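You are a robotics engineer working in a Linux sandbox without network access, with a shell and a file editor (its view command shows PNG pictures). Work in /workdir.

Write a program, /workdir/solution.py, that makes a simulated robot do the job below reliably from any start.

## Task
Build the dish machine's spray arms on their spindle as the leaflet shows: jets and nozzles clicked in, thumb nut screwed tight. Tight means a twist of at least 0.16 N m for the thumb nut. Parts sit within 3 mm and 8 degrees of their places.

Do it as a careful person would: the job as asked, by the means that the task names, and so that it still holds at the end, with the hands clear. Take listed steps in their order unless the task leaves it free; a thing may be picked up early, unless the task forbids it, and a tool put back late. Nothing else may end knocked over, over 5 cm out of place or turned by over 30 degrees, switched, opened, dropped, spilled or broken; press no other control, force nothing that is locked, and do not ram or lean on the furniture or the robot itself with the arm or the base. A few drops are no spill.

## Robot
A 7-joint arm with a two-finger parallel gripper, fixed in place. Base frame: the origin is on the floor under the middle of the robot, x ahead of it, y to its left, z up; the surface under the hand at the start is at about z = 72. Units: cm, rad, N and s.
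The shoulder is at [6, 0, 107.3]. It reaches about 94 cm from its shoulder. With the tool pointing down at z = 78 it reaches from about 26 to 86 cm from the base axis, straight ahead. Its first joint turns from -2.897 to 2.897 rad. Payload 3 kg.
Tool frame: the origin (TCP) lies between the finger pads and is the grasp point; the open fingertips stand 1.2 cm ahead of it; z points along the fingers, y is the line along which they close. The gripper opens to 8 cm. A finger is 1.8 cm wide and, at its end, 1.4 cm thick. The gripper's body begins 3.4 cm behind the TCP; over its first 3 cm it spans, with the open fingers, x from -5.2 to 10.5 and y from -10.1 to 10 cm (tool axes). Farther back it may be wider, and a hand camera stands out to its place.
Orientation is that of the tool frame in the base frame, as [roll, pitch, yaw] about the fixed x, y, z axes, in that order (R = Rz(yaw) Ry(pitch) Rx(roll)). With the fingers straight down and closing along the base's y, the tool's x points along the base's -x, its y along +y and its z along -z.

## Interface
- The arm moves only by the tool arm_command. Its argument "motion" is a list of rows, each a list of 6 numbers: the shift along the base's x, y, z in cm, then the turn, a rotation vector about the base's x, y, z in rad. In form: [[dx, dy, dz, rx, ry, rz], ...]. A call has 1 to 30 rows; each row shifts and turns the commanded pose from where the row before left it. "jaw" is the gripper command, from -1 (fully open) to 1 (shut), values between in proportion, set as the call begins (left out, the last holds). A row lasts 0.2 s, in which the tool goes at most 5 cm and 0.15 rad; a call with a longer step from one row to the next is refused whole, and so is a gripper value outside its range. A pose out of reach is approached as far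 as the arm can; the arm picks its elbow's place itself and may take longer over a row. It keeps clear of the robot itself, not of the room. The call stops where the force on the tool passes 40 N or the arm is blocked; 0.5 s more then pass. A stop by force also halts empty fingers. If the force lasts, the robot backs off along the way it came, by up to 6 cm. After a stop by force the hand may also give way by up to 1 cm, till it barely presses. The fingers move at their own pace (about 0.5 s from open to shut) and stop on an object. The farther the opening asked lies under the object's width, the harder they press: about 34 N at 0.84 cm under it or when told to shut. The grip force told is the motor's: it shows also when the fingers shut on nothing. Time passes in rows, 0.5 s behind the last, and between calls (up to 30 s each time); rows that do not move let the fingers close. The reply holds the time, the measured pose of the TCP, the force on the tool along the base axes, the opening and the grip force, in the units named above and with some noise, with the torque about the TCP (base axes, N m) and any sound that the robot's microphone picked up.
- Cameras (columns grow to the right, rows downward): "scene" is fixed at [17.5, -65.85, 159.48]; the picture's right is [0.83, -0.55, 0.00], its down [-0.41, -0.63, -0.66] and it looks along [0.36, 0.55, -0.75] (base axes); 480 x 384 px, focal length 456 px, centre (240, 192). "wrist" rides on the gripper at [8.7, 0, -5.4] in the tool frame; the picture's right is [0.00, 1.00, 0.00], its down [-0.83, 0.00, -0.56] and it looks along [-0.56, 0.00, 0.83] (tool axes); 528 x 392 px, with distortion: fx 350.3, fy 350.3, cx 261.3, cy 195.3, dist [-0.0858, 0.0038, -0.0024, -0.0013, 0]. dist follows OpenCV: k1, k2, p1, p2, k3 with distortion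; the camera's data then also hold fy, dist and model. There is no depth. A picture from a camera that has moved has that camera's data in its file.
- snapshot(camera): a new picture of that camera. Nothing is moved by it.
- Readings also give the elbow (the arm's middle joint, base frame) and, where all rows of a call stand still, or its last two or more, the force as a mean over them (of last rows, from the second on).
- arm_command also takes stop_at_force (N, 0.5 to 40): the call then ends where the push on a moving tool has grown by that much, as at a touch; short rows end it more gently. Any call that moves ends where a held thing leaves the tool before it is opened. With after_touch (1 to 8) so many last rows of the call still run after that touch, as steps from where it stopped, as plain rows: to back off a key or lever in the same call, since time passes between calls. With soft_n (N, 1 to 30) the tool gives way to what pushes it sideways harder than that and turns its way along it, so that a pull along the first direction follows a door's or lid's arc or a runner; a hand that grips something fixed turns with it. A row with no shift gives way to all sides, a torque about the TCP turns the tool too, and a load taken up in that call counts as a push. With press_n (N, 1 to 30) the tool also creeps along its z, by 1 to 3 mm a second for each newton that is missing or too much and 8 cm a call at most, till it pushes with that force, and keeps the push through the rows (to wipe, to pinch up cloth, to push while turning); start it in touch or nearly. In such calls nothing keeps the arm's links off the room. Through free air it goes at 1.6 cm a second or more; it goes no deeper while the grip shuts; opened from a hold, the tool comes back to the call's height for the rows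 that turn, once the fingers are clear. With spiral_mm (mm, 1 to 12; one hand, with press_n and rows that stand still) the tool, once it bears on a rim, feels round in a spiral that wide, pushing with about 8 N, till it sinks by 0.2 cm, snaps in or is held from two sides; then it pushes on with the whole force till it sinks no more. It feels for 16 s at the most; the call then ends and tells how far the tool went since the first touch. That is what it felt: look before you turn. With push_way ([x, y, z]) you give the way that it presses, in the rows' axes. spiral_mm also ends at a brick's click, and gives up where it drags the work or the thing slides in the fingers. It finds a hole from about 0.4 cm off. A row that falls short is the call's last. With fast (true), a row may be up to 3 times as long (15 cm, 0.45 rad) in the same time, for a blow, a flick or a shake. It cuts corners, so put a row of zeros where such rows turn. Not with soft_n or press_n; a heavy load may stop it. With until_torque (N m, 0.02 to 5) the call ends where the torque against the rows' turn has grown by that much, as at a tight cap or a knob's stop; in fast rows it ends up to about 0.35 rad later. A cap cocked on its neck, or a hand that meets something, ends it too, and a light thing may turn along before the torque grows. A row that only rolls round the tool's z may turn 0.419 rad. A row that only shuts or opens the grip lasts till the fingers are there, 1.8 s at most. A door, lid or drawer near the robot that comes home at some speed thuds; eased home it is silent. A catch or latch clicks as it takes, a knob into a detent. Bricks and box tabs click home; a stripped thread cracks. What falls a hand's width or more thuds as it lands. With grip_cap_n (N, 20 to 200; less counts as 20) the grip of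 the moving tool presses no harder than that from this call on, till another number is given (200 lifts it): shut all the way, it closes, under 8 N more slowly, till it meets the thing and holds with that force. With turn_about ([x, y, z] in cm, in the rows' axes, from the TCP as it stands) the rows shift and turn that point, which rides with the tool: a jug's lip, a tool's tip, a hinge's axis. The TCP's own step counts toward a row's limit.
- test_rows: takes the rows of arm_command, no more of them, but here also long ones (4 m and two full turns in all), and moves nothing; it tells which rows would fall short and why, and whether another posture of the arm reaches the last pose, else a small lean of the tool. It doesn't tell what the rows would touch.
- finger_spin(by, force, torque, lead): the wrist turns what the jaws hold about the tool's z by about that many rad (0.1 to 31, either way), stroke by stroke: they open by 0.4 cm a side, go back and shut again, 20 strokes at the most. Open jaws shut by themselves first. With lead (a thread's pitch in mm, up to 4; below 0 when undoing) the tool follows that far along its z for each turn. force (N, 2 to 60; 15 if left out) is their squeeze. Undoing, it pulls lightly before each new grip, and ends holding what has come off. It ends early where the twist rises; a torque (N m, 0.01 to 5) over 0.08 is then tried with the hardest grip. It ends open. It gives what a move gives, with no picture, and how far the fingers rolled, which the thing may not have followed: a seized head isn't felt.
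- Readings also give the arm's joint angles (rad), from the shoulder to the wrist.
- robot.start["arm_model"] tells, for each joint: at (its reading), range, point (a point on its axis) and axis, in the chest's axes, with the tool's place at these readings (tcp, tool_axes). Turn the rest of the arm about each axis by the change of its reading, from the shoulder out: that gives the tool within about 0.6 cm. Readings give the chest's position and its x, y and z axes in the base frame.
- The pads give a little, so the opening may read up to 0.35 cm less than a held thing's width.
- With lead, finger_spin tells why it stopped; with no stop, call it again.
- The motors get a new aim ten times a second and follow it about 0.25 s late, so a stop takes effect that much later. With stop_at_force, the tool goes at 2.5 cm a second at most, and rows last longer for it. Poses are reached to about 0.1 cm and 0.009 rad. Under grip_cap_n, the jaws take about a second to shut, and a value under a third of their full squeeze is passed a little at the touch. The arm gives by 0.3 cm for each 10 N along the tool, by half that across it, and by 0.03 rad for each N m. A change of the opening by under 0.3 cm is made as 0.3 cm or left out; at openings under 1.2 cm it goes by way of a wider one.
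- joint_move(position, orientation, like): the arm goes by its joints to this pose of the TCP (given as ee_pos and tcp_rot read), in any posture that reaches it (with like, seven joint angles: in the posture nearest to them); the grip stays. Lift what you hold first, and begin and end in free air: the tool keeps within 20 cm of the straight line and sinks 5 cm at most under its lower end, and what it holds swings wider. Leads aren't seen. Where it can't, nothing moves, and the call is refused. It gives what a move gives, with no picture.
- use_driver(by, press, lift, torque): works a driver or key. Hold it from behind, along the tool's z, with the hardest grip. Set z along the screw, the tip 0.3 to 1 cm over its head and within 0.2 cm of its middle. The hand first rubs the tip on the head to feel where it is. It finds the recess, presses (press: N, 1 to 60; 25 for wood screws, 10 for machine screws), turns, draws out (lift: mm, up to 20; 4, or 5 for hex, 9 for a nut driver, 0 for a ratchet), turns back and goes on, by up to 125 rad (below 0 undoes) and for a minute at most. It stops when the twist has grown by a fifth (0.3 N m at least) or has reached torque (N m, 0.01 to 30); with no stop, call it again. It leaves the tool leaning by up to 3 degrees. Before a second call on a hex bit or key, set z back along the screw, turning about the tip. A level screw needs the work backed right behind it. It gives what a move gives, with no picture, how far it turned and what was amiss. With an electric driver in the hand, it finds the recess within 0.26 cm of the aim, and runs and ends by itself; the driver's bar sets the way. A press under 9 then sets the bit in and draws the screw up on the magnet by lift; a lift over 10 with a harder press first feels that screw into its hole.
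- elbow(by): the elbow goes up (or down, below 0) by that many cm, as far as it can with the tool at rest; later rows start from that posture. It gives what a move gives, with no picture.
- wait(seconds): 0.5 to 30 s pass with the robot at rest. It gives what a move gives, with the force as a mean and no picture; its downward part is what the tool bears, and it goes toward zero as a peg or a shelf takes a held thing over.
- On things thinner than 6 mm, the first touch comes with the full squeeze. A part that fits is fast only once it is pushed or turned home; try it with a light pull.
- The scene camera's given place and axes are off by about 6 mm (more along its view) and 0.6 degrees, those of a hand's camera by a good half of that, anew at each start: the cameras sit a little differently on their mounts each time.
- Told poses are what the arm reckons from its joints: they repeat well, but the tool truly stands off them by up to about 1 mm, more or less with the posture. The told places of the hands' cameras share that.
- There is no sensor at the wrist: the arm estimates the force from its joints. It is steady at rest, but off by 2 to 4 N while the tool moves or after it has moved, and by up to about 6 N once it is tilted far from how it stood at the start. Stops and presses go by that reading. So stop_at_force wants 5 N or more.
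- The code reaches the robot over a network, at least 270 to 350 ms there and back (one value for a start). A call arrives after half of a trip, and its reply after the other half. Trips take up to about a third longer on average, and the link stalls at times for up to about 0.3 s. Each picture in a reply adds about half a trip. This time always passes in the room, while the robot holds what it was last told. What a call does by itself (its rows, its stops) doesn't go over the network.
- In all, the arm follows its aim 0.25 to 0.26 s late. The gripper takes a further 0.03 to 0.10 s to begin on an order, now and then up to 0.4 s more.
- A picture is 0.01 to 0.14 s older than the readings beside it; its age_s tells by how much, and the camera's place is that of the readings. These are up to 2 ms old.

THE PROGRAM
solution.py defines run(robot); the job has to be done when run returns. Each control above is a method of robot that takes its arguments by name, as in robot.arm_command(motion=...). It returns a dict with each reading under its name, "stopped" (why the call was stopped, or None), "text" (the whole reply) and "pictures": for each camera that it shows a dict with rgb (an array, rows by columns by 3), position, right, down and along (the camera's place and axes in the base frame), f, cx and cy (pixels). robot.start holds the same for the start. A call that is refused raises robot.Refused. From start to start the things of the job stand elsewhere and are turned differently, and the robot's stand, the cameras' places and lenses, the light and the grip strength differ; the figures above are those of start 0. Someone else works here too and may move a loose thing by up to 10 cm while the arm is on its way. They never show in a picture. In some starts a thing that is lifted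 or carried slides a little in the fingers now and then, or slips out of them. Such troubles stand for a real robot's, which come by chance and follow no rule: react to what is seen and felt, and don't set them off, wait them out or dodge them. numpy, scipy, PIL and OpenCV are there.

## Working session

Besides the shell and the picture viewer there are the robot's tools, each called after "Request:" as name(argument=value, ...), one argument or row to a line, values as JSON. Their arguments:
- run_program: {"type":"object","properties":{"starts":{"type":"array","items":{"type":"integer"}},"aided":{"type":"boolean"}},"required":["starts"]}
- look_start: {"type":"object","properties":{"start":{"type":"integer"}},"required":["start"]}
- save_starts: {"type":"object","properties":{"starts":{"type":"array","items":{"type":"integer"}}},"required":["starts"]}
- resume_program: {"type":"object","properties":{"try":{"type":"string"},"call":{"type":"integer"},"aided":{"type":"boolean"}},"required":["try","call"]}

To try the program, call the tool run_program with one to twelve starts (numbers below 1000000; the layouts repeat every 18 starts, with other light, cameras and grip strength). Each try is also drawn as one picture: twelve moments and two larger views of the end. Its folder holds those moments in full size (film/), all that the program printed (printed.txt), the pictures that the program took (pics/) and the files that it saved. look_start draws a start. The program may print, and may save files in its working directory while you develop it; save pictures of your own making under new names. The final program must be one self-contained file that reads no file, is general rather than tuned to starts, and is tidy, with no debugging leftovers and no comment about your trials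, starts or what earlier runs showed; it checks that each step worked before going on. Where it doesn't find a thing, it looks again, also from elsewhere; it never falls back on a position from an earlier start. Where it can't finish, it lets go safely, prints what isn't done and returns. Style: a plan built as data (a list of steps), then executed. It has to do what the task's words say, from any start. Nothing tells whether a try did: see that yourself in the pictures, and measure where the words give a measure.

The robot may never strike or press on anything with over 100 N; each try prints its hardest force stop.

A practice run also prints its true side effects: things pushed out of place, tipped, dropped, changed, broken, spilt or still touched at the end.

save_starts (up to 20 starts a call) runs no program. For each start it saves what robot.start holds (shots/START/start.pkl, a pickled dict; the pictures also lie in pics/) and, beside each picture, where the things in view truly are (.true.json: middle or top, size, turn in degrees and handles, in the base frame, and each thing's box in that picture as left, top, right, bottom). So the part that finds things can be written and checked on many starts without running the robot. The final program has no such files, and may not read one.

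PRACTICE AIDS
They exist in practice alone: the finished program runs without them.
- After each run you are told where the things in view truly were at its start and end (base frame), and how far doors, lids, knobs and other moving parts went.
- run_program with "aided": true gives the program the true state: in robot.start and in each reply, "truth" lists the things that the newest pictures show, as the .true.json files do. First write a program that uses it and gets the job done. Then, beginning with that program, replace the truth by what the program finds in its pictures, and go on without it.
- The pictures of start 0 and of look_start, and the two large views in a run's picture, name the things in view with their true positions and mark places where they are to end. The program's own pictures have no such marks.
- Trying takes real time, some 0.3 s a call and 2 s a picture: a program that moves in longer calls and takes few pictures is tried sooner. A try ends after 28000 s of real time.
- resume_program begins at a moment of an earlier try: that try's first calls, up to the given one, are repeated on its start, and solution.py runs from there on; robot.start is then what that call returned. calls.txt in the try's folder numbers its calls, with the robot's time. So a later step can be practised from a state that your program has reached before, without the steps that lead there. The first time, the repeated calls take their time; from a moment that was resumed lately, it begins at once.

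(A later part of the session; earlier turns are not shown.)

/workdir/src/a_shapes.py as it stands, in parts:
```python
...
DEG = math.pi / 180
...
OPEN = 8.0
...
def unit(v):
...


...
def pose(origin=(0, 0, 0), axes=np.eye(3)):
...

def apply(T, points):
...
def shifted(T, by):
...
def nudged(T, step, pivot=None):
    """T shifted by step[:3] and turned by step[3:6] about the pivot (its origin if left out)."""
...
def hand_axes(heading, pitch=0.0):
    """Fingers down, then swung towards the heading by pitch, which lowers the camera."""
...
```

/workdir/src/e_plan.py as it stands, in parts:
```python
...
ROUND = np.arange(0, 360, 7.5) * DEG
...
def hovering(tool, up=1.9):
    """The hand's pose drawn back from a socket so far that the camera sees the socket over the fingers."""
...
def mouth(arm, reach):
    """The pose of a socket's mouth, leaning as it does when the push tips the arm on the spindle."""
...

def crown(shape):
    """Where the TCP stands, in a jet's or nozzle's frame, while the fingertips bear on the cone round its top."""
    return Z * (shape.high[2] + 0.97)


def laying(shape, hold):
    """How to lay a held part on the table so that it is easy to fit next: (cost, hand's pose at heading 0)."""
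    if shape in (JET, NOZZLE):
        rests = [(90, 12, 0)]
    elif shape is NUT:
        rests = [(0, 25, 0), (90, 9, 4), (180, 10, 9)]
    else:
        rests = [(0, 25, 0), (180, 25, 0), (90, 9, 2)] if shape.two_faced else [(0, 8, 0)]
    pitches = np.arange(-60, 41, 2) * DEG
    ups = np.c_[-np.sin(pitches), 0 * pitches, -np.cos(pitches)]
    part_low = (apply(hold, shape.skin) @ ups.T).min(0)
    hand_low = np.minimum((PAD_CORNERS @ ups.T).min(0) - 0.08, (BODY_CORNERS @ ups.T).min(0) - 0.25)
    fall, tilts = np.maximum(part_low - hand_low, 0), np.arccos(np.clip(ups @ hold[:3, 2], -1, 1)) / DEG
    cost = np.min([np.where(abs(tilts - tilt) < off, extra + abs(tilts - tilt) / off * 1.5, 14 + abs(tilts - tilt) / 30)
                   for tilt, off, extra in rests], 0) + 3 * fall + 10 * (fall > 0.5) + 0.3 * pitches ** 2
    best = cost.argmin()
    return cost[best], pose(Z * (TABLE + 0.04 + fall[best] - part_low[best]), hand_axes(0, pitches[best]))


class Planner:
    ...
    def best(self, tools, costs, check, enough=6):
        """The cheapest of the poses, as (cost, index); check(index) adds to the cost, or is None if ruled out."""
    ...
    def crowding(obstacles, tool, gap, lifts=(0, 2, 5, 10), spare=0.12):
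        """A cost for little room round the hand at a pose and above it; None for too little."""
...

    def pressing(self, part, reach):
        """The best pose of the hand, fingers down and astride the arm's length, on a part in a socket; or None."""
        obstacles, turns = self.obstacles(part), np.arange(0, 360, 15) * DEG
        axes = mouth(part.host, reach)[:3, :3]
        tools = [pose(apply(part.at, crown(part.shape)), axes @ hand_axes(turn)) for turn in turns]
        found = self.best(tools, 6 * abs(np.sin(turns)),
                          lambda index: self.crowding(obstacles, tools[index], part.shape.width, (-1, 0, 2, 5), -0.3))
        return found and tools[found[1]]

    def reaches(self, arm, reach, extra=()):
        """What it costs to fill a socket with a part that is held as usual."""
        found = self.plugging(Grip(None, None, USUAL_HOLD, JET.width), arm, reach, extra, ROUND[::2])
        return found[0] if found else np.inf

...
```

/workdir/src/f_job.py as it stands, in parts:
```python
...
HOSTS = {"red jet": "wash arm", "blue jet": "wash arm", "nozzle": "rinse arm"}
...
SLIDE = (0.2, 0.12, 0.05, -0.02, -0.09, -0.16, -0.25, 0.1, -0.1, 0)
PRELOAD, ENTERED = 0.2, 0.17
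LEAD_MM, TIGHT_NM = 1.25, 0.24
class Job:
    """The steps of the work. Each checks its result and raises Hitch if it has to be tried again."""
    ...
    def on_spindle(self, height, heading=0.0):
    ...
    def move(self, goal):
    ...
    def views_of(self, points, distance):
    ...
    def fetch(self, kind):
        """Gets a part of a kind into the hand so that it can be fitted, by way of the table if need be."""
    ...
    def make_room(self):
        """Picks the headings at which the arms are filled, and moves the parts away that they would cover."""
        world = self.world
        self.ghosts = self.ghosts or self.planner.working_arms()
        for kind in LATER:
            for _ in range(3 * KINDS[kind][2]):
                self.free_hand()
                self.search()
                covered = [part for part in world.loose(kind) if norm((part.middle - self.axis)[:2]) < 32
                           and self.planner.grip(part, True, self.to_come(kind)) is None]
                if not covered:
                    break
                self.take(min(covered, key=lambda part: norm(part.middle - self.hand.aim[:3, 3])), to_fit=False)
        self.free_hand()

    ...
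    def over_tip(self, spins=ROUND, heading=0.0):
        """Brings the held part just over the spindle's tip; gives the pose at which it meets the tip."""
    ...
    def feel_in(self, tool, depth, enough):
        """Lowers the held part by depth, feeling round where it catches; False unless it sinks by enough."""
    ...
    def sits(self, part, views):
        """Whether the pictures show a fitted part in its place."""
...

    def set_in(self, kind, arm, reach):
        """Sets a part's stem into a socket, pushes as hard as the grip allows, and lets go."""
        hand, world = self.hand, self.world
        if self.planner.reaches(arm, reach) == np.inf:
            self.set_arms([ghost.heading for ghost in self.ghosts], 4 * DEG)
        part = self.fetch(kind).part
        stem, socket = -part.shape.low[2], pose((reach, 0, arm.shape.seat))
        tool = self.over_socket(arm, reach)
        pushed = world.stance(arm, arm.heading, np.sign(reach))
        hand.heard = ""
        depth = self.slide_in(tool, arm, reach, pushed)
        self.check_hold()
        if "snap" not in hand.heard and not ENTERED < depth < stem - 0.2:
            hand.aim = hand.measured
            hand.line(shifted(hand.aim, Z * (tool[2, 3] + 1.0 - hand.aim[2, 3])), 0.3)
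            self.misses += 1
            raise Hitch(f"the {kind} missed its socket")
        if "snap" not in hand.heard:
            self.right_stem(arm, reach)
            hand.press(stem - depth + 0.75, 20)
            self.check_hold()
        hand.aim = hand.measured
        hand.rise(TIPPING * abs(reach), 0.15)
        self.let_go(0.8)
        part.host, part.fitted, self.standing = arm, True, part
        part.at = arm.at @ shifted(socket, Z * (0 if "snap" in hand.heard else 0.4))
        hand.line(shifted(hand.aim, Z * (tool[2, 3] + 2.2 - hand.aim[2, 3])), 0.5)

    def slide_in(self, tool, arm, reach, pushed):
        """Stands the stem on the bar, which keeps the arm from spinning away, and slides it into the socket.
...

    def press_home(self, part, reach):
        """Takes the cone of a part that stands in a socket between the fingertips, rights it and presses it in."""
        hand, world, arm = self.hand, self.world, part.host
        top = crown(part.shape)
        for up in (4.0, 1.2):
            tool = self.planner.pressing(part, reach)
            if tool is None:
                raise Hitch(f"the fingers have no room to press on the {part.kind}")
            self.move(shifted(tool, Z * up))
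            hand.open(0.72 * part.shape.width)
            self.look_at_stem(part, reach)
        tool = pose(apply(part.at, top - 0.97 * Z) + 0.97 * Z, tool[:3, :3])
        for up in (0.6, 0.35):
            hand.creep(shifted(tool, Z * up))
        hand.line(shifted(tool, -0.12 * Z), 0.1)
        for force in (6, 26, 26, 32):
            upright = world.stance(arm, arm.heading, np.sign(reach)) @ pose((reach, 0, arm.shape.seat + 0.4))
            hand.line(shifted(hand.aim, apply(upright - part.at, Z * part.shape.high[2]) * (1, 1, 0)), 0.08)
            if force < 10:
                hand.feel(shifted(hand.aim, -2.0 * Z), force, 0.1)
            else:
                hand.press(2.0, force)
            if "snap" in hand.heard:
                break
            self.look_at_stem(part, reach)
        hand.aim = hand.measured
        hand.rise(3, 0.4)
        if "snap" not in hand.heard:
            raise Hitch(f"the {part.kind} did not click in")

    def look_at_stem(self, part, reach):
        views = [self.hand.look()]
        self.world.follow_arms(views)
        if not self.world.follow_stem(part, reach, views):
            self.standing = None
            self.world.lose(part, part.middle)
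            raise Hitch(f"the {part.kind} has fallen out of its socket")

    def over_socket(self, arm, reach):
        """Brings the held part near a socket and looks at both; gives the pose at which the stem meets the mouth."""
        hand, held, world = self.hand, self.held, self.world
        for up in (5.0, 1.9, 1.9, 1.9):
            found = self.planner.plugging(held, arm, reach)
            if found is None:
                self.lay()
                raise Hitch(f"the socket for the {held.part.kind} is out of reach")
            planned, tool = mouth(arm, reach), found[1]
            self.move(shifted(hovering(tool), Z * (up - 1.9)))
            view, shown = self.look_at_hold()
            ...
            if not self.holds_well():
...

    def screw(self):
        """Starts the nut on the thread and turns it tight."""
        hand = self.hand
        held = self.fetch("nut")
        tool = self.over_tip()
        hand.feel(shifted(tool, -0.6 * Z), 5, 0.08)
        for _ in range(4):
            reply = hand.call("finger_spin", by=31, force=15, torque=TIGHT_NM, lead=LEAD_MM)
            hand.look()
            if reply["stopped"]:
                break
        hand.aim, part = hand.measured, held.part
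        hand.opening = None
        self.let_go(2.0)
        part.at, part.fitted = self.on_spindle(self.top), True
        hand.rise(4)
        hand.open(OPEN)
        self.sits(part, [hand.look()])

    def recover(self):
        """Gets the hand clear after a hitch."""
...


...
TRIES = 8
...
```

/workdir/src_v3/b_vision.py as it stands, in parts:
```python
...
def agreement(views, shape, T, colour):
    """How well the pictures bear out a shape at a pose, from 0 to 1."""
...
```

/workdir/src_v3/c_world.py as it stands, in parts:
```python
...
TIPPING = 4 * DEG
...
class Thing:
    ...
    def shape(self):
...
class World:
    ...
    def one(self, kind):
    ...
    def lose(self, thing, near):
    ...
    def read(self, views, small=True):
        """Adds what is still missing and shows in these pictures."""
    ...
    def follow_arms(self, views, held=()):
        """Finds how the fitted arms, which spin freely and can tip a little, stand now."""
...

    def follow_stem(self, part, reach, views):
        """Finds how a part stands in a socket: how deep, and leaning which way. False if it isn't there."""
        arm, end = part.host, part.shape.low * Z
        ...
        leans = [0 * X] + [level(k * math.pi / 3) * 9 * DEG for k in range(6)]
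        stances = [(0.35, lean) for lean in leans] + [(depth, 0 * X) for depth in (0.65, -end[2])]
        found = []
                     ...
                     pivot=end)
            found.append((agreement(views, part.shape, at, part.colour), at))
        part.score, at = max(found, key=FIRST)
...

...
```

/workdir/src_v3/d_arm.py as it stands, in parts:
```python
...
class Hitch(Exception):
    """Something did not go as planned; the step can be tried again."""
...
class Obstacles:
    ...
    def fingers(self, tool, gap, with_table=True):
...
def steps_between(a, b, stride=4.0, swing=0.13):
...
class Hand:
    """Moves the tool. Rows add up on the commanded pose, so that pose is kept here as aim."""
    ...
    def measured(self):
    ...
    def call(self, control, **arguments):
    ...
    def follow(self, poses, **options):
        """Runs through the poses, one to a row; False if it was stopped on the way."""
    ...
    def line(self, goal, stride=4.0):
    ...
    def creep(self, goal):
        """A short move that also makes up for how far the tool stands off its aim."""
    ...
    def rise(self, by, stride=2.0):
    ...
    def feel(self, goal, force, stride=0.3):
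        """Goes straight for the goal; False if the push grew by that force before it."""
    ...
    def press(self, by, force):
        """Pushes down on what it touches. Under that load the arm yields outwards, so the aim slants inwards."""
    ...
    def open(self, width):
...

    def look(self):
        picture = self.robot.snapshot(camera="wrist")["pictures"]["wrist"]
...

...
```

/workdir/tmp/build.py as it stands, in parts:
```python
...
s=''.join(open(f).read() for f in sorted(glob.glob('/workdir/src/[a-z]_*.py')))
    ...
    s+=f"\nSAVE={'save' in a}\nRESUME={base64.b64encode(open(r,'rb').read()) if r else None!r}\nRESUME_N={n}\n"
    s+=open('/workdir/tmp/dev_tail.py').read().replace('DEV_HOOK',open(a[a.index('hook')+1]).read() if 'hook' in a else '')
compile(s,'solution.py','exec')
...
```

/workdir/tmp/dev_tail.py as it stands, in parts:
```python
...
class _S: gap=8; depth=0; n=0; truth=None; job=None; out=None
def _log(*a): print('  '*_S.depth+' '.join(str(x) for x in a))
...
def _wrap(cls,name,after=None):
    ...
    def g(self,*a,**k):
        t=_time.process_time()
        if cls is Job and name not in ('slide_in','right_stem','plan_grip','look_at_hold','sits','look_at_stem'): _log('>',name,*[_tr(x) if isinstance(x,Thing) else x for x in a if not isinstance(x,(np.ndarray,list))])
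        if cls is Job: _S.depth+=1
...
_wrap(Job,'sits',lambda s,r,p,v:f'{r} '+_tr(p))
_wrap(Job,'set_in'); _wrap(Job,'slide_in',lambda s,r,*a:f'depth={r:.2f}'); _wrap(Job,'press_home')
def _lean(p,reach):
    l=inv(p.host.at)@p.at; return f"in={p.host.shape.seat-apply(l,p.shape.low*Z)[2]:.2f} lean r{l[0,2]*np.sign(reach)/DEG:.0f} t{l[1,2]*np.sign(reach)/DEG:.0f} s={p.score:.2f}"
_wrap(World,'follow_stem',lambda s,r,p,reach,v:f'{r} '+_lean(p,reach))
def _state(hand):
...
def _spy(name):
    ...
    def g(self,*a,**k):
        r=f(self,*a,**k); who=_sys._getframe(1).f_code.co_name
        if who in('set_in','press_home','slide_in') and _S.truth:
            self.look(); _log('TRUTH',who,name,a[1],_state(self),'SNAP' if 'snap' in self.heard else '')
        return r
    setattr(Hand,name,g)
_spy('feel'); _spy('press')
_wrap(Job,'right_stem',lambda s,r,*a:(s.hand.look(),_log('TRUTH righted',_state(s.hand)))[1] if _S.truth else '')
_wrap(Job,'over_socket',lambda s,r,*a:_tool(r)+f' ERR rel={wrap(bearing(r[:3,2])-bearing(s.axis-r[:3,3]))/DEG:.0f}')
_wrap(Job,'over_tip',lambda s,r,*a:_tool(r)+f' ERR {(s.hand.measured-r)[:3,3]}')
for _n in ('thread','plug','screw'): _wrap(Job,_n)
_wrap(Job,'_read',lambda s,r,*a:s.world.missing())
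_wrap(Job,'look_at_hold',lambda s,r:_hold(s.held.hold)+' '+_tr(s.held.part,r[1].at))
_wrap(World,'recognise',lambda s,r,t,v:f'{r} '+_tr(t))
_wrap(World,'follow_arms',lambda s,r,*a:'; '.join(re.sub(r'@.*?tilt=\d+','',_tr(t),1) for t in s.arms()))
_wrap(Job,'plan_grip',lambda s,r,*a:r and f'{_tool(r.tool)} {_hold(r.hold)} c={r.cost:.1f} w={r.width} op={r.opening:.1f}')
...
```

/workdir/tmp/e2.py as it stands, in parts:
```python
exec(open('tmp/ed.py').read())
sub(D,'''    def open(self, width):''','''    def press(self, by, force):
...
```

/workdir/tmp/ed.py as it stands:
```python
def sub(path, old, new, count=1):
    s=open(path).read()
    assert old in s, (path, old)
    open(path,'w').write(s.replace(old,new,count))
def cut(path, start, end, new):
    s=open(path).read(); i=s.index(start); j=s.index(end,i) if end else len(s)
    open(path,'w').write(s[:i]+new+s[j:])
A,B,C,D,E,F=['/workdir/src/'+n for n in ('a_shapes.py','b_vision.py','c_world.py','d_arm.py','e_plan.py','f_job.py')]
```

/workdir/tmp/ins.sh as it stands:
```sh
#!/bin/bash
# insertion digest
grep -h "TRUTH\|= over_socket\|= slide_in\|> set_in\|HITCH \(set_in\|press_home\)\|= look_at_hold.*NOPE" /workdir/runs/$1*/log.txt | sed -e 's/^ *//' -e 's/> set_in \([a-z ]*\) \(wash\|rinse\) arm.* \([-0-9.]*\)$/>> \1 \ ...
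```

```bash
cd /workdir && cat > tmp/e1.py <<'EOF'
exec(open('tmp/ed.py').read())
cut(E,"def crown(shape):","def laying","")
cut(E,"    def pressing(self","    def reaches",'''    def above(self, part, reach, height, gap, across):
        """The best pose of the hand in line with a part in a socket, its fingers closing along across; or None."""
        obstacles, axes = self.obstacles(part), mouth(part.host, reach)[:3, :3]
        tools = [pose(apply(part.at, height * Z), axes @ hand_axes(turn)) for turn in ROUND[::2]]
        found = self.best(tools, [3 * norm(np.cross(tool[:3, 1], across)) for tool in tools],
                          lambda index: self.crowding(obstacles, tools[index], gap, (0, 2, 5), -0.3))
        return found and tools[found[1]]

''')
cut(F,"        world = self.world\n        arm = world.one(HOSTS","    def set_in",'''        arm = self.world.one(HOSTS[kind])
        if self.standing is None:
            self.set_in(kind, arm, reach)
        part = self.standing
        if not self.clicked_in(part, reach):
            self.press_home(part, reach)
        part.at, self.standing = arm.at @ pose((reach, 0, arm.shape.seat)), None

''')
sub(F,"        hand.line(shifted(hand.aim, Z * (tool[2, 3] + 2.2 - hand.aim[2, 3])), 0.5)\n",'''        hand.line(shifted(hand.aim, Z * (tool[2, 3] + 2.2 - hand.aim[2, 3])), 0.5)
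        hand.line(hovering(tool, 2.6))
''')
cut(F,"    def press_home","    def over_socket",'''    def press_home(self, part, reach):
        """Presses a part that stands in its socket home with the tips of the shut fingers."""
        hand, tips = self.hand, part.shape.high[2] + 1.2
        for up in (4.0, 1.6):
            self.move(shifted(self.above(part, reach, tips, 0, part.host.at[:3, 1]), Z * up))
            hand.open(0)
            if self.clicked_in(part, reach):
                return
        lean = part.at[:3, 2] - part.host.at[:3, 2]
        if norm(lean) > (7 if self.misses % 2 else 11) * DEG:
            self.straighten(part, reach, unit(lean))
        tool = self.above(part, reach, tips, 0, hand.aim[:3, 1])
        self.move(shifted(tool, Z * 1.0))
        hand.creep(shifted(tool, Z * 0.6))
        hand.feel(shifted(tool, -2.2 * Z), 6, 0.1)
        for force in (26, 33):
            if "snap" not in hand.heard:
                hand.press(2.0, force)
        hand.aim = hand.measured
        hand.line(shifted(hand.aim, Z * (tool[2, 3] + 1.6 - hand.aim[2, 3])), 0.4)
        if not self.clicked_in(part, reach):
            self.misses += 1
            raise Hitch(f"the {part.kind} did not click in")

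    def straighten(self, part, reach, lean):
        """Stands a part that leans in its socket upright between the pads."""
        hand, arm, opening = self.hand, part.host, part.shape.width + 1.4
        part.at = arm.at @ pose((reach, 0, arm.shape.seat + 0.5))
        tool = self.above(part, reach, 1.3, opening, lean)
        self.move(shifted(tool, Z * 3))
        hand.open(opening)
        hand.creep(shifted(tool, Z * 2))
        hand.feel(tool, 8)
        hand.open(part.shape.width + 0.3)
        hand.open(0)
        hand.feel(shifted(hand.aim, -Z * (TIPPING * abs(reach) + 0.4)), 9, 0.1)
        hand.aim = hand.measured
        hand.rise(TIPPING * abs(reach), 0.15)
        hand.open(opening)
        hand.line(shifted(tool, Z * 3), 0.5)
        hand.open(0)
        self.clicked_in(part, reach)

    def above(self, part, reach, height, gap, across):
        tool = self.planner.above(part, reach, height, gap, across)
        if tool is None:
            raise Hitch(f"the fingers have no room over the {part.kind}")
        return tool

    def clicked_in(self, part, reach):
        """Looks how a part stands in its socket; whether that, with what was heard, tells that it is home."""
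        world, views = self.world, [self.hand.look()]
        world.follow_arms(views)
        if not world.follow_stem(part, reach, views):
            views = self.views_of([part.middle] * 2, 18)
            world.follow_arms(views)
            if not world.follow_stem(part, reach, views):
                self.standing = None
                world.lose(part, part.middle)
                raise Hitch(f"the {part.kind} has fallen out of its socket")
        proud = (inv(part.host.at) @ part.at)[2, 3] - part.host.shape.seat
        return proud < (0.45 if "snap" in self.hand.heard else 0.1)

''')
T='/workdir/tmp/dev_tail.py'
sub(T,"_wrap(Job,'press_home')","_wrap(Job,'press_home'); _wrap(Job,'straighten'); _wrap(Job,'clicked_in',lambda s,r,p,reach:f'{r} '+_lean(p,reach)+' TRUTH '+_state(s.hand))")
sub(T,"'look_at_stem'","'clicked_in'")
sub(T,"'press_home','slide_in')","'press_home','slide_in','straighten')")
EOF
python tmp/e1.py && cat > tmp/hk6.py <<'EOF'
PLAN=PLAN[:15]; TRIES=4
_p=Hand.press
def _pp(self,by,force):
    who=_sys._getframe(1).f_code.co_name
    if who=='set_in':
        k=_S.__dict__.get('k',0); _S.k=k+1
        r=self.feel(shifted(self.aim,-Z*.3),9,.1)
        h=_S.job.held; end=(self.measured@h.hold@pose(h.part.shape.low*Z))[:3,3]; arm=_S.job.world.one('rinse arm')
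        if k: self.aim=self.measured; self.follow(steps_between(self.aim,nudged(self.aim,np.r_[0,0,0,arm.at[:3,k%2]*9*DEG],end),.1,.03))
    else: r=_p(self,by,force)
    self.look(); _log('TRUTH',who,'press',force,_state(self),'SNAP' if 'snap' in self.heard else '',self.reply['contact_force']); return r
Hand.press=_pp
EOF
sed -i 's/> set_in\\|/> set_in\\|> straighten\\|/; s/press_home\\)/press_home\\|clicked_in\\)/' tmp/ins.sh; python tmp/build.py save resume 017_start26 273 hook tmp/hk6.py && python tmp/undef.py | grep -v "unused local"
```

```text
try 017_start26 call 272
2328 lines
unused globals {'RESUME', 'SAVE', 'run', 'RESUME_N'}
unused methods []
long lines [942, 986, 1444, 2182]
```

Request:
resume_program(
  try="017_start26",
  call=272,
  aided=true,
)

```text
start 26: the program ran to its end; ended at 1728 s after 550 calls; force stops 0; side effects: none; picture: runs/030_start26/film.png
truly, at the start (base frame, cm): arm bearing middle [49.8, 19.1, 72.5], turned 116.0 degrees; wash arm middle [62.7, 5.8, 73.2], turned -170.0 degrees; arm spacer middle [71.7, 15.9, 73.1], turned -65.0 degrees; rinse arm middle [44.5, -27.8, 73.0], turned 64.0 degrees; thrust washer middle [65.3, -31.0, 74.8], turned -90.0 degrees; red jet middle [51.4, 36.7, 73.0], turned 42.0 degrees; blue jet middle [64.4, 38.8, 73.0], turned 125.0 degrees; blue jet middle [76.4, 20.6, 73.0], turned 175.0 degrees; red jet middle [54.1, -2.5, 73.0], turned 149.0 degrees; rinse nozzle middle [54.8, -7.7, 72.7], turned -125.0 degrees; rinse nozzle middle [70.7, -14.3, 72.7], turned 0.0 degrees; rinse nozzle middle [78.0, -21.4, 72.7], turned -86.0 degrees; rinse nozzle middle [72.7, -33.6, 72.7], turned 71.0 degrees; thumb nut middle [68.4, -39.9, 72.8], turned -30.0 degrees
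truly, at the end (base frame, cm): wash arm middle [66.5, -1.0, 77.7], turned 36.0 degrees; arm spacer middle [66.5, -1.0, 80.0], turned -167.0 degrees; rinse arm middle [66.5, -1.0, 82.1], turned -11.0 degrees; thrust washer middle [65.3, -31.0, 74.8], turned -90.0 degrees; red jet middle [56.4, -8.3, 78.6], turned 135.0 degrees; blue jet middle [71.7, 2.9, 78.6], turned 126.0 degrees; blue jet middle [61.2, -4.8, 78.6], turned 133.0 degrees; red jet middle [76.6, 6.4, 78.6], turned 51.0 degrees; rinse nozzle middle [55.7, 1.1, 82.9], turned -138.0 degrees; rinse nozzle middle [52.1, -1.4, 72.8], turned 116.0 degrees; rinse nozzle middle [77.3, -3.1, 82.9], turned 35.0 degrees; rinse nozzle middle [71.9, -2.0, 82.9], turned -105.0 degrees; thumb nut middle [68.4, -39.9, 72.8], turned -30.0 degrees; spray arm leaflet middle [91.4, -9.9, 85.3], turned -87.0 degrees; jet rack middle [62.5, 25.0, 73.2], turned -90.0 degrees; nozzle rack middle [62.5, -27.0, 73.3], turned -90.0 degrees
third nozzle in the rinse arm: the nozzle has fallen out of its socket
third nozzle in the rinse arm: the nozzle missed its socket
third nozzle in the rinse arm: the nozzle has fallen out of its socket
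fourth nozzle in the rinse arm: the nozzle missed its socket
fourth nozzle in the rinse arm: the nozzle has fallen out of its socket
fourth nozzle in the rinse arm: the nozzle has fallen out of its socket
fourth nozzle in the rinse arm: the nozzle has fallen out of its socket
Not done: fourth nozzle in the rinse arm
```

```bash
cd /workdir && tmp/ins.sh 030 | cut -c1-120
```

```text
>> nozzle -11.0
 over p-87 rel=50 
slide_in feel 6 t0 a4 y-134 r11.88 tan-0.07 in0.14 
slide_in feel 7 t5 a5 y-135 r11.03 tan0.14 in0.13 
= slide_in depth=0.30 
righted t6 a5 y-135 r11.10 tan0.07 in0.12
set_in press 20 t6 a5 y-135 r11.10 tan0.07 in0.22 [1.3, -0.3, 7.3]
= clicked_in False in=0.11 lean r0 t-3 s=0.80 t2 a0 y-134 r11.03 tan-0.05 in-0.03 
= clicked_in False in=0.29 lean r11 t1 s=0.64 t2 a0 y-134 r11.03 tan-0.05 in-0.03 
= clicked_in False in=0.28 lean r11 t-1 s=0.61 t2 a0 y-134 r11.03 tan-0.05 in-0.03 
> straighten nozzle@[74.32 6.99 83.29] tilt=11 s=0.61 | err=[ 0.12 0.09 -0.41] ttilt=2 tyaw=97.0 -11.0
straighten feel 8 t2 a0 y-134 r11.03 tan-0.05 in-0.03 
straighten feel 9 t3 a5 y-135 r11.03 tan0.00 in0.13 
= clicked_in False in=0.07 lean r4 t1 s=0.76 t4 a0 y-135 r11.03 tan0.00 in-0.03 
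press_home feel 6 t4 a4 y-135 r11.03 tan0.00 in0.20 
press_home press 26 t6 a6 y-135 r11.03 tan0.00 in0.86 SNAP [-2.2, -0.5, 21.2]
= clicked_in True in=0.67 lean r0 t-3 s=0.83 t0 a0 y-134 r10.89 tan-0.05 in0.87 
>> nozzle 11.0
 over p-89 rel=0 
slide_in feel 6 t0 a4 y-134 r11.88 tan0.08 in0.04 
slide_in feel 7 t5 a5 y-134 r11.10 tan-0.12 in0.12 
= slide_in depth=0.29 
righted t6 a5 y-135 r11.10 tan0.07 in0.12
set_in press 20 t15 a5 y-135 r11.31 tan-0.00 in0.20 [-4.1, -0.1, 11.6]
!! HITCH clicked_in the nozzle has fallen out of its socket
>> nozzle 11.0
 over p-88 rel=0 
slide_in feel 6 t2 a4 y-135 r12.16 tan-0.00 in-0.88 
slide_in feel 7 t3 a4 y-138 r10.94 tan0.64 in0.10 
= slide_in depth=0.94 
!! HITCH set_in the nozzle missed its socket
>> nozzle 11.0
 over p-88 rel=0 
slide_in feel 6 t3 a5 y-138 r12.03 tan0.06 in-0.06 
slide_in feel 7 t1 a5 y-138 r10.98 tan-0.06 in0.13 
= slide_in depth=0.33 
righted t4 a5 y-138 r11.05 tan0.01 in0.13
set_in press 20 t10 a5 y-138 r11.13 tan-0.20 in0.32 [-2.5, 1.9, 10.8]
!! HITCH clicked_in the nozzle has fallen out of its socket
>> nozzle 11.0
 over p-88 rel=-13 
slide_in feel 6 t0 a4 y169 r11.92 tan-0.03 in0.04 
slide_in feel 7 t2 a4 y169 r11.00 tan-0.00 in0.50 
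= slide_in depth=0.53 
righted t6 a4 y169 r11.10 tan0.02 in0.49
set_in press 20 t15 a5 y169 r11.30 tan0.06 in0.41 [-1.8, -2.1, 7.7]
= clicked_in False in=0.39 lean r12 t-0 s=0.77 t14 a0 y169 r11.30 tan0.06 in0.37 
= clicked_in False in=0.40 lean r11 t0 s=0.73 t14 a0 y169 r11.30 tan0.06 in0.37 
= clicked_in False in=0.31 lean r13 t-0 s=0.79 t14 a0 y169 r11.30 tan0.06 in0.37 
> straighten nozzle@[55.52 1.07 83.35] tilt=13 s=0.79 | err=[ 0.02 -0.03 0.05] ttilt=14 tyaw=-144.0 11.0
straighten feel 8 t14 a0 y169 r11.30 tan0.06 in0.37 
straighten feel 9 t2 a4 y170 r10.98 tan-0.09 in0.30 
= clicked_in False in=0.08 lean r-1 t-3 s=0.75 t1 a0 y170 r11.08 tan-0.08 in-0.03 
press_home feel 6 t4 a4 y170 r10.87 tan-0.01 in0.21 
press_home press 26 t5 a7 y170 r10.98 tan-0.09 in0.80 SNAP [-8.1, 5.1, 25.2]
= clicked_in True in=0.44 lean r-6 t5 s=0.69 t0 a0 y170 r11.06 tan0.02 in0.77 
>> nozzle -5.5
 over p-83 rel=81 
slide_in feel 6 t0 a4 y170 r6.51 tan-0.07 in0.01 
slide_in feel 7 t1 a4 y169 r5.51 tan-0.05 in0.18 
= slide_in depth=0.17 
!! HITCH set_in the nozzle missed its socket
>> nozzle -5.5
 over p-84 rel=81 
slide_in feel 6 t1 a4 y170 r6.43 tan-0.19 in0.02 
slide_in feel 7 t1 a4 y169 r5.51 tan-0.05 in0.18 
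= slide_in depth=0.26 
righted t4 a4 y169 r5.61 tan-0.03 in0.18
set_in press 20 t9 a4 y169 r5.57 tan0.17 in0.28 [-0.2, -1.8, 7.8]
!! HITCH clicked_in the nozzle has fallen out of its socket
>> nozzle -5.5
 over p-85 rel=-75 
slide_in feel 6 t1 a4 y-12 r6.45 tan-0.06 in-0.08 
slide_in feel 7 t1 a4 y-11 r5.51 tan-0.05 in0.18 
= slide_in depth=0.26 
righted t4 a4 y-11 r5.61 tan-0.03 in0.08
set_in press 20 t5 a4 y-11 r5.41 tan-0.07 in0.29 [2.9, -2.5, 10.0]
!! HITCH clicked_in the nozzle has fallen out of its socket
>> nozzle -5.5
 over p-85 rel=-76 
slide_in feel 6 t1 a4 y-11 r6.51 tan0.04 in0.01 
slide_in feel 7 t1 a4 y-11 r5.49 tan0.05 in0.18 
= slide_in depth=0.23 
righted t3 a4 y-11 r5.59 tan0.07 in0.18
set_in press 20 t9 a4 y-11 r5.57 tan0.17 in0.28 [-7.3, -0.3, 8.3]
!! HITCH clicked_in the nozzle has fallen out of its socket
```

```bash
cd /workdir; sed -n '/step 17/,$p' runs/017_start21/log.txt | grep "finger\|sits\|over_tip\|stop_at\|look_at_hold" | cut -c1-520 | tail -9; grep -h "finger_spin" runs/017_start21/calls.txt | cut -c1-300; ls runs/017_start21 | grep -v pkl
```

```text
      = look_at_hold o=[-0.09  0.    1.3 ] pitch=0.2 y=-0.00 nut@[60.08 36.97 77.68] tilt=1 s=0.74 | err=[-0.02  0.07 -0.02] ttilt=0 tyaw=62.0 (0.2s)
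  > over_tip
      = look_at_hold o=[-0.09 -0.    1.3 ] pitch=0.5 y=-0.00 nut@[ 61.59 -15.99  87.64] tilt=0 s=0.74 | err=[-0.01  0.11 -0.06] ttilt=0 tyaw=1.0 (0.2s)
    = over_tip [ 61.54 -16.11  86.01] head=89 pitch=0 ERR [-0.03  0.01  0.49] (0.3s)
  #574 arm_co {'motion': 15, 'stop_at_force': np.int64(5)} t=1353.9 p=[61.53, -16.06, 85.61] F=[-1.0, 1.4, 0.9] gap=3.33  stopped in row 13 
  #575 finger {'by': np.int64(31), 'force': np.int64(15), 'torque': np.float64(0.24), 'lead': np.float64(1.25)} t=1419.4 p=[61.53, -15.97, 85.23] F=[-2.0, 0.0, 0.9] gap=5.15 M=[0.01, -0.12, 0.12]  ['fingers rolled: 19.897', 'strokes: 7']
  #577 finger {'by': np.int64(31), 'force': np.int64(15), 'torque': np.float64(0.24), 'lead': np.float64(1.25)} t=1483.4 p=[61.54, -15.96, 85.02] F=[-2.3, -1.6, -1.4] gap=5.18 M=[0.11, -0.13, 0.12]  ['fingers rolled: 15.708', 'strokes: 6']
  #579 finger {'by': np.int64(31), 'force': np.int64(15), 'torque': np.float64(0.24), 'lead': np.float64(1.25)} t=1509.1 p=[61.49, -15.99, 84.95] F=[0.0, -2.3, -0.3] gap=5.06 M=[0.26, 0.12, 0.12] the twist at the wrist rose to the torque asked for ['fingers rolled: 1.955', 'strokes: 3']
    = sits True nut@[ 61.55 -16.01  84.3 ] tilt=0 s=0.75 | err=[ 0.05 -0.01 -0.1 ] ttilt=0 tyaw=6.0 (0.1s)
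575 1419.4 s finger_spin
577 1483.4 s finger_spin
579 1509.1 s finger_spin
calls.txt
film
film.png
log.txt
pics
printed.txt
solution.py
```

```bash
cd /workdir && cat > tmp/e1.py <<'EOF'
exec(open('tmp/ed.py').read())
sub(C,'''    def follow_stem(self, part, reach, views):
        """Finds how a part stands in a socket: how deep, and leaning which way. False if it isn't there."""''',
'''    def follow_stem(self, part, reach, views, clicked):
        """Finds how a part stands in a socket: how deep, and leaning which way. False if it isn't there."""''')
sub(C,"for depth in (0.65, -end[2])]","for depth in (0.0, 0.15, 0.6, -end[2])]")
sub(C,"found.append((agreement(views, part.shape, at, part.colour), at))","found.append((agreement(views, part.shape, at, part.colour) + 0.12 * (clicked and depth == -end[2]), at))")
sub(F,'''        world, views = self.world, [self.hand.look()]
''','''        world, views, clicked = self.world, [self.hand.look()], "snap" in self.hand.heard
''')
sub(F,"world.follow_stem(part, reach, views)","world.follow_stem(part, reach, views, clicked)",2)
sub(F,'''(0.45 if "snap" in self.hand.heard else 0.1)''','(0.45 if clicked else 0.1)')
sub(F,"PRELOAD, ENTERED = 0.2, 0.17","PRELOAD, ENTERED = 0.2, 0.15")
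cut(F,"    def screw(self):","    def recover",'''    def screw(self):
        """Starts the nut on the thread and turns it tight."""
        hand, part = self.hand, self.fetch("nut").part
        hold, tool = self.held.hold, self.over_tip()
        hold = self.held.hold
        if not self.feel_in(tool, 0.9, 0.15):
            hand.line(shifted(tool, 1.5 * Z))
            self.misses += 2
            raise Hitch("the nut caught on the spindle's tip")
        for _ in range(5):
            stopped = hand.turn_nut(31, TIGHT_NM, LEAD_MM)
            if stopped:
                break
        self.held = None
        part.at, part.fitted = self.on_spindle(self.top), True
        hand.rise(4)
        hand.open(OPEN)
        self.sits(part, [hand.look()])

''')
sub(F,"        hold, tool = self.held.hold, self.over_tip()\n        hold = self.held.hold\n","        tool = self.over_tip()\n")
sub(D,"    def look(self):",'''    def turn_nut(self, by, torque, lead):
        """Turns what stands between the fingers stroke by stroke; gives why that ended early, if it did."""
        stopped = self.call("finger_spin", by=by, force=15, torque=torque, lead=lead)["stopped"]
        self.aim, self.opening = self.measured, self.gap
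        return stopped

    def look(self):''')
T='/workdir/tmp/dev_tail.py'
sub(T,"lambda s,r,p,reach,v:f'{r} '+_lean","lambda s,r,p,reach,v,c:f'{r} '+_lean")
sub(T,"_spy('feel'); _spy('press')","""_spy('feel'); _spy('press')
_fo=Hand.follow
def _follow(self,*a,**k):
    r=_fo(self,*a,**k)
    if _sys._getframe(1).f_code.co_name=='slide_in': _S.zs=_S.__dict__.get('zs','')+f' {100*(self.measured-self.aim)[2,3]:.0f}'
    return r
Hand.follow=_follow
def _zs():
    z=_S.__dict__.get('zs',''); _S.zs=''; return z""")
sub(T,"f'depth={r:.2f}')","f'depth={r:.2f} z'+_zs())")
sub(T,"_state(self),'SNAP' if 'snap' in self.heard else '')","_state(self),'SNAP' if 'snap' in self.heard else '',f\"F{self.reply['contact_force'][2]:.0f}\")")
EOF
python tmp/e1.py && cat > tmp/hk8.py <<'EOF'
def nut_test(job):
    hand=job.hand; nut=job.world.one('nut')
    hand.line(shifted(hand.aim,-4*Z),1); 
    def yaw():
        hand.look(); return [t['yaw'] for t in _S.truth if t['name']=='thumb nut']
    def roll(a):
        hand.follow([nudged(hand.aim,np.r_[0,0,0,-Z*a])]*4); return hand.reply['moment'][2]
    hand.open(4.5)
    _log('NUT free',[roll(a) for a in (.05,.05,-.05,-.05,-.05)],yaw())
    hand.open(0); _log('NUT grip',hand.reply['grasp_force'],hand.reply['moment'][2],yaw())
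    _log('NUT roll',' '.join(f'{roll(a)}/{yaw()}' for a in (.02,.02,.02,.04,.05,.1,.1,.14,.14)),hand.heard[-60:])
    hand.open(4.5); hand.rise(4); hand.open(OPEN)
Job.nut_test=nut_test
PLAN.insert(len(PLAN)-1,('nut test',nut_test))
EOF
python tmp/build.py save hook tmp/hk8.py && python tmp/undef.py | grep -v "unused local"
```

```text
2343 lines
unused globals {'run', 'RESUME', 'RESUME_N', 'SAVE'}
unused methods []
long lines [942, 986, 1450]
```

Request:
run_program(
  starts=[182,183,187,188,193,194],
  aided=true,
)

```text
start 182: the program ran to its end; ended at 800 s after 375 calls; force stops 0; side effects: none; picture: runs/031_start182/film.png
truly, at the start (base frame, cm): arm bearing middle [52.6, 28.2, 72.5], turned -112.0 degrees; wash arm middle [73.4, 14.0, 73.2], turned -89.0 degrees; arm spacer middle [81.5, -1.1, 73.1], turned -102.0 degrees; rinse arm middle [73.4, -36.4, 73.0], turned -92.0 degrees; thrust washer middle [64.7, -43.4, 74.8], turned -67.0 degrees; red jet middle [53.8, -4.2, 73.0], turned -108.0 degrees; blue jet middle [81.1, 19.5, 73.0], turned 87.0 degrees; blue jet middle [63.8, -0.9, 73.0], turned 46.0 degrees; red jet middle [62.5, -22.0, 73.0], turned 46.0 degrees; rinse nozzle middle [57.7, -23.9, 72.7], turned 162.0 degrees; rinse nozzle middle [80.1, -37.3, 72.7], turned -16.0 degrees; rinse nozzle middle [68.4, -17.5, 72.7], turned 12.0 degrees; rinse nozzle middle [74.6, -17.4, 72.7], turned 166.0 degrees; thumb nut middle [74.7, -12.6, 72.8], turned 170.0 degrees
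truly, at the end (base frame, cm): wash arm middle [66.5, -11.0, 77.7], turned -37.0 degrees; arm spacer middle [81.5, -1.1, 73.1], turned -102.0 degrees; rinse arm middle [73.4, -36.4, 73.0], turned -92.0 degrees; thrust washer middle [64.7, -43.4, 74.8], turned -67.0 degrees; red jet middle [47.2, 10.5, 73.1], turned -91.0 degrees; blue jet middle [81.1, 19.5, 73.0], turned 87.0 degrees; blue jet middle [55.6, 34.9, 73.1], turned 120.0 degrees; red jet middle [42.9, -38.1, 73.1], turned 60.0 degrees; rinse nozzle middle [80.1, -37.3, 72.7], turned -16.0 degrees; rinse nozzle middle [43.8, -25.9, 72.8], turned 61.0 degrees; rinse nozzle middle [45.3, 36.9, 72.8], turned -60.0 degrees; thumb nut middle [43.0, 22.1, 72.8], turned -173.0 degrees; jet rack middle [62.5, 15.0, 73.2], turned -90.0 degrees
clear the space round the spindle: the arm did not get through: stopped in row 6: the held thing left the tool
clear the space round the spindle: the red jet is not where it was
first blue jet in an inner socket: the blue jet missed its socket
first blue jet in an inner socket: the blue jet missed its socket
first blue jet in an inner socket: the blue jet missed its socket
first blue jet in an inner socket: the blue jet missed its socket
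first blue jet in an inner socket: the blue jet missed its socket
first blue jet in an inner socket: the blue jet missed its socket
Not done: first blue jet in an inner socket; first red jet in an outer socket; second red jet in an outer socket; second blue jet in an inner socket; spacer on the spindle; rinse arm on the spindle; f

start 183: the program ran to its end; ended at 571 s after 257 calls; force stops 0; side effects: none; picture: runs/031_start183/film.png
truly, at the start (base frame, cm): arm bearing middle [58.3, 24.9, 72.5], turned 139.0 degrees; wash arm middle [72.2, 2.8, 73.2], turned 88.0 degrees; arm spacer middle [57.7, -23.8, 73.1], turned 74.0 degrees; rinse arm middle [65.5, -43.4, 73.0], turned -90.0 degrees; thrust washer middle [51.5, -42.6, 74.8], turned -56.0 degrees; red jet middle [46.2, 8.8, 73.0], turned -165.0 degrees; blue jet middle [42.8, -21.7, 73.0], turned 88.0 degrees; blue jet middle [70.9, -20.8, 73.0], turned 168.0 degrees; red jet middle [47.1, -13.1, 73.0], turned -71.0 degrees; rinse nozzle middle [63.7, -10.6, 72.7], turned 61.0 degrees; rinse nozzle middle [73.2, -50.0, 72.7], turned 151.0 degrees; rinse nozzle middle [52.7, -24.4, 72.7], turned 61.0 degrees; rinse nozzle middle [51.2, -57.6, 72.7], turned 144.0 degrees; thumb nut middle [65.6, -21.9, 72.8], turned -12.0 degrees; nozzle rack middle [46.9, -40.8, 73.3], turned -56.0 degrees
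truly, at the end (base frame, cm): wash arm middle [61.5, -16.1, 77.7], turned 118.0 degrees; red jet middle [46.2, 8.8, 73.0], turned -165.0 degrees; blue jet middle [60.1, 30.0, 73.0], turned 90.0 degrees; red jet middle [49.4, -7.8, 73.1], turned 138.0 degrees; rinse nozzle middle [48.1, 27.6, 72.7], turned 119.0 degrees; thumb nut middle [85.1, 3.0, 72.8], turned 17.0 degrees; jet rack middle [57.5, 10.0, 73.2], turned -90.0 degrees
clear the space round the spindle: the red jet is not where it was
first blue jet in an inner socket: the blue jet missed its socket
first blue jet in an inner socket: the blue jet missed its socket
first blue jet in an inner socket: the blue jet missed its socket
first blue jet in an inner socket: the blue jet missed its socket
first blue jet in an inner socket: the hand has no room or no reach where it is to go
first blue jet in an inner socket: the hand has no room or no reach where it is to go
first blue jet in an inner socket: the hand has no room or no reach where it is to go
Not done: first blue jet in an inner socket; first red jet in an outer socket; second red jet in an outer socket; second blue jet in an inner socket; spacer on the spindle; rinse arm on the spindle; f

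start 187: the program ran to its end; ended at 323 s after 134 calls; force stops 0; side effects: none; picture: runs/031_start187/film.png
truly, at the start (base frame, cm): arm bearing middle [73.6, -39.5, 72.5], turned -56.0 degrees; wash arm middle [65.3, -36.8, 73.2], turned -135.0 degrees; arm spacer middle [39.9, -44.4, 73.1], turned -114.0 degrees; rinse arm middle [29.5, -74.6, 73.0], turned -137.0 degrees; thrust washer middle [20.6, -72.0, 74.8], turned -137.0 degrees; red jet middle [50.2, -53.7, 73.0], turned 90.0 degrees; blue jet middle [37.6, -36.3, 73.0], turned 66.0 degrees; blue jet middle [32.7, -38.7, 73.0], turned -130.0 degrees; red jet middle [56.6, -18.1, 73.0], turned -69.0 degrees; rinse nozzle middle [21.7, -48.9, 72.7], turned 32.0 degrees; rinse nozzle middle [32.3, -51.7, 72.7], turned 39.0 degrees; rinse nozzle middle [15.7, -54.7, 72.7], turned 142.0 degrees; rinse nozzle middle [8.4, -62.3, 72.7], turned 47.0 degrees; thumb nut middle [35.1, -59.6, 72.8], turned -121.0 degrees; jet rack middle [58.3, -30.1, 73.2], turned -135.0 degrees
truly, at the end (base frame, cm): wash arm middle [42.8, -51.3, 77.7], turned 175.0 degrees; arm spacer middle [39.9, -44.4, 73.1], turned -114.0 degrees; rinse arm middle [29.5, -74.6, 73.0], turned -137.0 degrees; thrust washer middle [20.6, -72.0, 74.8], turned -137.0 degrees; red jet middle [45.0, -22.1, 73.1], turned 58.0 degrees; blue jet middle [56.9, -7.0, 73.1], turned -90.0 degrees; blue jet middle [32.7, -38.7, 73.0], turned -130.0 degrees; red jet middle [56.6, -18.1, 73.0], turned -69.0 degrees; rinse nozzle middle [21.7, -48.9, 72.7], turned 32.0 degrees; rinse nozzle middle [15.7, -54.7, 72.7], turned 142.0 degrees; rinse nozzle middle [8.4, -62.3, 72.7], turned 47.0 degrees; thumb nut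 middle [5.9, -48.2, 72.8], turned -151.0 degrees; jet rack middle [58.3, -30.1, 73.2], turned -135.0 degrees
first blue jet in an inner socket: the hand has no room or no reach where it is to go
first blue jet in an inner socket: the hand has no room or no reach where it is to go
first blue jet in an inner socket: the hand has no room or no reach where it is to go
first blue jet in an inner socket: the hand has no room or no reach where it is to go
first blue jet in an inner socket: the hand has no room or no reach where it is to go
first blue jet in an inner socket: the hand has no room or no reach where it is to go
first blue jet in an inner socket: the hand has no room or no reach where it is to go
first blue jet in an inner socket: the hand has no room or no reach where it is to go
Not done: first blue jet in an inner socket; first red jet in an outer socket; second red jet in an outer socket; second blue jet in an inner socket; spacer on the spindle; rinse arm on the spindle; f

start 188: the program ran to its end; ended at 629 s after 293 calls; force stops 0; side effects: none; picture: runs/031_start188/film.png
truly, at the start (base frame, cm): arm bearing middle [49.8, 19.1, 72.5], turned 116.0 degrees; wash arm middle [62.7, 5.8, 73.2], turned -170.0 degrees; arm spacer middle [71.7, 15.9, 73.1], turned -65.0 degrees; rinse arm middle [44.5, -27.8, 73.0], turned 64.0 degrees; thrust washer middle [65.3, -31.0, 74.8], turned -90.0 degrees; red jet middle [51.4, 36.7, 73.0], turned 42.0 degrees; blue jet middle [64.4, 38.8, 73.0], turned 125.0 degrees; blue jet middle [76.4, 20.6, 73.0], turned 175.0 degrees; red jet middle [54.1, -2.5, 73.0], turned 149.0 degrees; rinse nozzle middle [54.8, -7.7, 72.7], turned -125.0 degrees; rinse nozzle middle [70.7,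 -14.3, 72.7], turned 0.0 degrees; rinse nozzle middle [78.0, -21.4, 72.7], turned -86.0 degrees; rinse nozzle middle [72.7, -33.6, 72.7], turned 71.0 degrees; thumb nut middle [68.4, -39.9, 72.8], turned -30.0 degrees
truly, at the end (base frame, cm): wash arm middle [66.5, -0.9, 77.7], turned 131.0 degrees; arm spacer middle [71.7, 15.9, 73.1], turned -65.0 degrees; rinse arm middle [44.5, -27.8, 73.0], turned 64.0 degrees; thrust washer middle [65.3, -31.0, 74.8], turned -90.0 degrees; red jet middle [51.4, 36.7, 73.0], turned 42.0 degrees; blue jet middle [64.4, 38.8, 73.0], turned 125.0 degrees; blue jet middle [47.9, 19.3, 73.1], turned 120.0 degrees; red jet middle [42.4, 28.7, 73.1], turned -60.0 degrees; rinse nozzle middle [50.0, -43.3, 72.8], turned -150.0 degrees; rinse nozzle middle [50.3, -35.1, 72.8], turned 60.0 degrees; rinse nozzle middle [60.5, -46.0, 72.8], turned 60.0 degrees; rinse nozzle middle [72.7, -33.6, 72.7], turned 71.0 degrees; thumb nut middle [68.4, -39.9, 72.8], turned -30.0 degrees; jet rack middle [62.5, 25.0, 73.2], turned -90.0 degrees
first blue jet in an inner socket: the blue jet missed its socket
first blue jet in an inner socket: the blue jet missed its socket
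first blue jet in an inner socket: the blue jet missed its socket
first blue jet in an inner socket: the blue jet missed its socket
first blue jet in an inner socket: the blue jet missed its socket
first blue jet in an inner socket: the blue jet missed its socket
first blue jet in an inner socket: the blue jet missed its socket
first blue jet in an inner socket: the blue jet missed its socket
Not done: first blue jet in an inner socket; first red jet in an outer socket; second red jet in an outer socket; second blue jet in an inner socket; spacer on the spindle; rinse arm on the spindle; f

start 193: the program ran to its end; ended at 730 s after 328 calls; force stops 0; side effects: none; picture: runs/031_start193/film.png
truly, at the start (base frame, cm): arm bearing middle [40.3, 43.0, 72.5], turned 28.0 degrees; wash arm middle [36.9, 78.5, 73.2], turned 120.0 degrees; arm spacer middle [56.2, 43.8, 73.1], turned -166.0 degrees; rinse arm middle [72.2, 43.6, 73.0], turned 131.0 degrees; thrust washer middle [71.6, 27.8, 74.8], turned -45.0 degrees; red jet middle [24.8, 57.3, 73.0], turned -64.0 degrees; blue jet middle [11.7, 59.3, 73.0], turned -167.0 degrees; blue jet middle [50.6, 31.6, 73.0], turned 7.0 degrees; red jet middle [53.7, 60.2, 73.0], turned 15.0 degrees; rinse nozzle middle [57.2, 54.7, 72.7], turned -120.0 degrees; rinse nozzle middle [43.8, 36.2, 72.7], turned 54.0 degrees; rinse nozzle middle [50.6, 38.9, 72.7], turned -132.0 degrees; rinse nozzle middle [60.5, 24.1, 72.7], turned 156.0 degrees; thumb nut middle [60.8, 58.0, 72.8], turned 17.0 degrees
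truly, at the end (base frame, cm): wash arm middle [51.3, 49.9, 77.7], turned 89.0 degrees; rinse arm middle [72.2, 43.6, 73.0], turned 131.0 degrees; thrust washer middle [71.6, 27.8, 74.8], turned -45.0 degrees; red jet middle [24.8, 57.3, 73.0], turned -64.0 degrees; blue jet middle [13.3, 56.9, 73.1], turned -180.0 degrees; thumb nut middle [70.0, 6.0, 72.8], turned -88.0 degrees; jet rack middle [30.1, 65.4, 73.2], turned -45.0 degrees
first blue jet in an inner socket: the blue jet is not where it was
first blue jet in an inner socket: the blue jet missed its socket
first blue jet in an inner socket: the blue jet missed its socket
first blue jet in an inner socket: the blue jet missed its socket
first blue jet in an inner socket: the blue jet missed its socket
first blue jet in an inner socket: the blue jet missed its socket
first blue jet in an inner socket: the blue jet missed its socket
first blue jet in an inner socket: the blue jet missed its socket
Not done: first blue jet in an inner socket; first red jet in an outer socket; second red jet in an outer socket; second blue jet in an inner socket; spacer on the spindle; rinse arm on the spindle; f

start 194: the program ran to its end; ended at 973 s after 457 calls; force stops 0; side effects: none; picture: runs/031_start194/film.png
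truly, at the start (base frame, cm): arm bearing middle [48.5, 14.0, 72.5], turned 1.0 degrees; wash arm middle [72.7, 19.4, 73.2], turned -84.0 degrees; arm spacer middle [55.3, 2.8, 73.1], turned 157.0 degrees; rinse arm middle [64.6, -28.9, 73.0], turned -84.0 degrees; thrust washer middle [52.9, -37.1, 74.8], turned -91.0 degrees; red jet middle [43.3, 11.0, 73.0], turned -171.0 degrees; blue jet middle [65.0, 4.5, 73.0], turned -69.0 degrees; blue jet middle [45.7, 26.1, 73.0], turned -24.0 degrees; red jet middle [51.5, -10.7, 73.0], turned 162.0 degrees; rinse nozzle middle [77.1, -20.2, 72.7], turned -142.0 degrees; rinse nozzle middle [73.2, -19.9, 72.7], turned 42.0 degrees; rinse nozzle middle [58.9, -46.4, 72.7], turned -164.0 degrees; rinse nozzle middle [49.7, -16.3, 72.7], turned 136.0 degrees; thumb nut middle [71.9, -4.0, 72.8], turned -162.0 degrees; nozzle rack middle [50.1, -33.1, 73.3], turned -91.0 degrees
truly, at the end (base frame, cm): wash arm middle [61.5, -6.0, 77.7], turned -143.0 degrees; arm spacer middle [55.3, 2.8, 73.1], turned 157.0 degrees; rinse arm middle [64.6, -28.9, 73.0], turned -84.0 degrees; thrust washer middle [52.9, -37.1, 74.8], turned -91.0 degrees; red jet middle [43.1, 26.5, 73.0], turned 120.0 degrees; blue jet middle [44.8, 37.5, 73.1], turned 119.0 degrees; blue jet middle [66.7, -2.1, 78.7], turned 137.0 degrees; rinse nozzle middle [57.6, -52.2, 72.8], turned -60.0 degrees; rinse nozzle middle [58.9, -46.4, 72.7], turned -164.0 degrees; thumb nut middle [56.0, 39.9, 72.8], turned -115.0 degrees; jet rack middle [57.5, 20.0, 73.2], turned -90.0 degrees
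clear the space round the spindle: the arm did not get through: stopped in row 3: the held thing left the tool
first blue jet in an inner socket: the blue jet missed its socket
first blue jet in an inner socket: the blue jet missed its socket
first blue jet in an inner socket: the blue jet missed its socket
first blue jet in an inner socket: the blue jet missed its socket
first red jet in an outer socket: the red jet missed its socket
first red jet in an outer socket: the red jet missed its socket
first red jet in an outer socket: the red jet missed its socket
Not done: first red jet in an outer socket; second red jet in an outer socket; second blue jet in an inner socket; spacer on the spindle; rinse arm on the spindle; first nozzle in the rinse arm; secon
```

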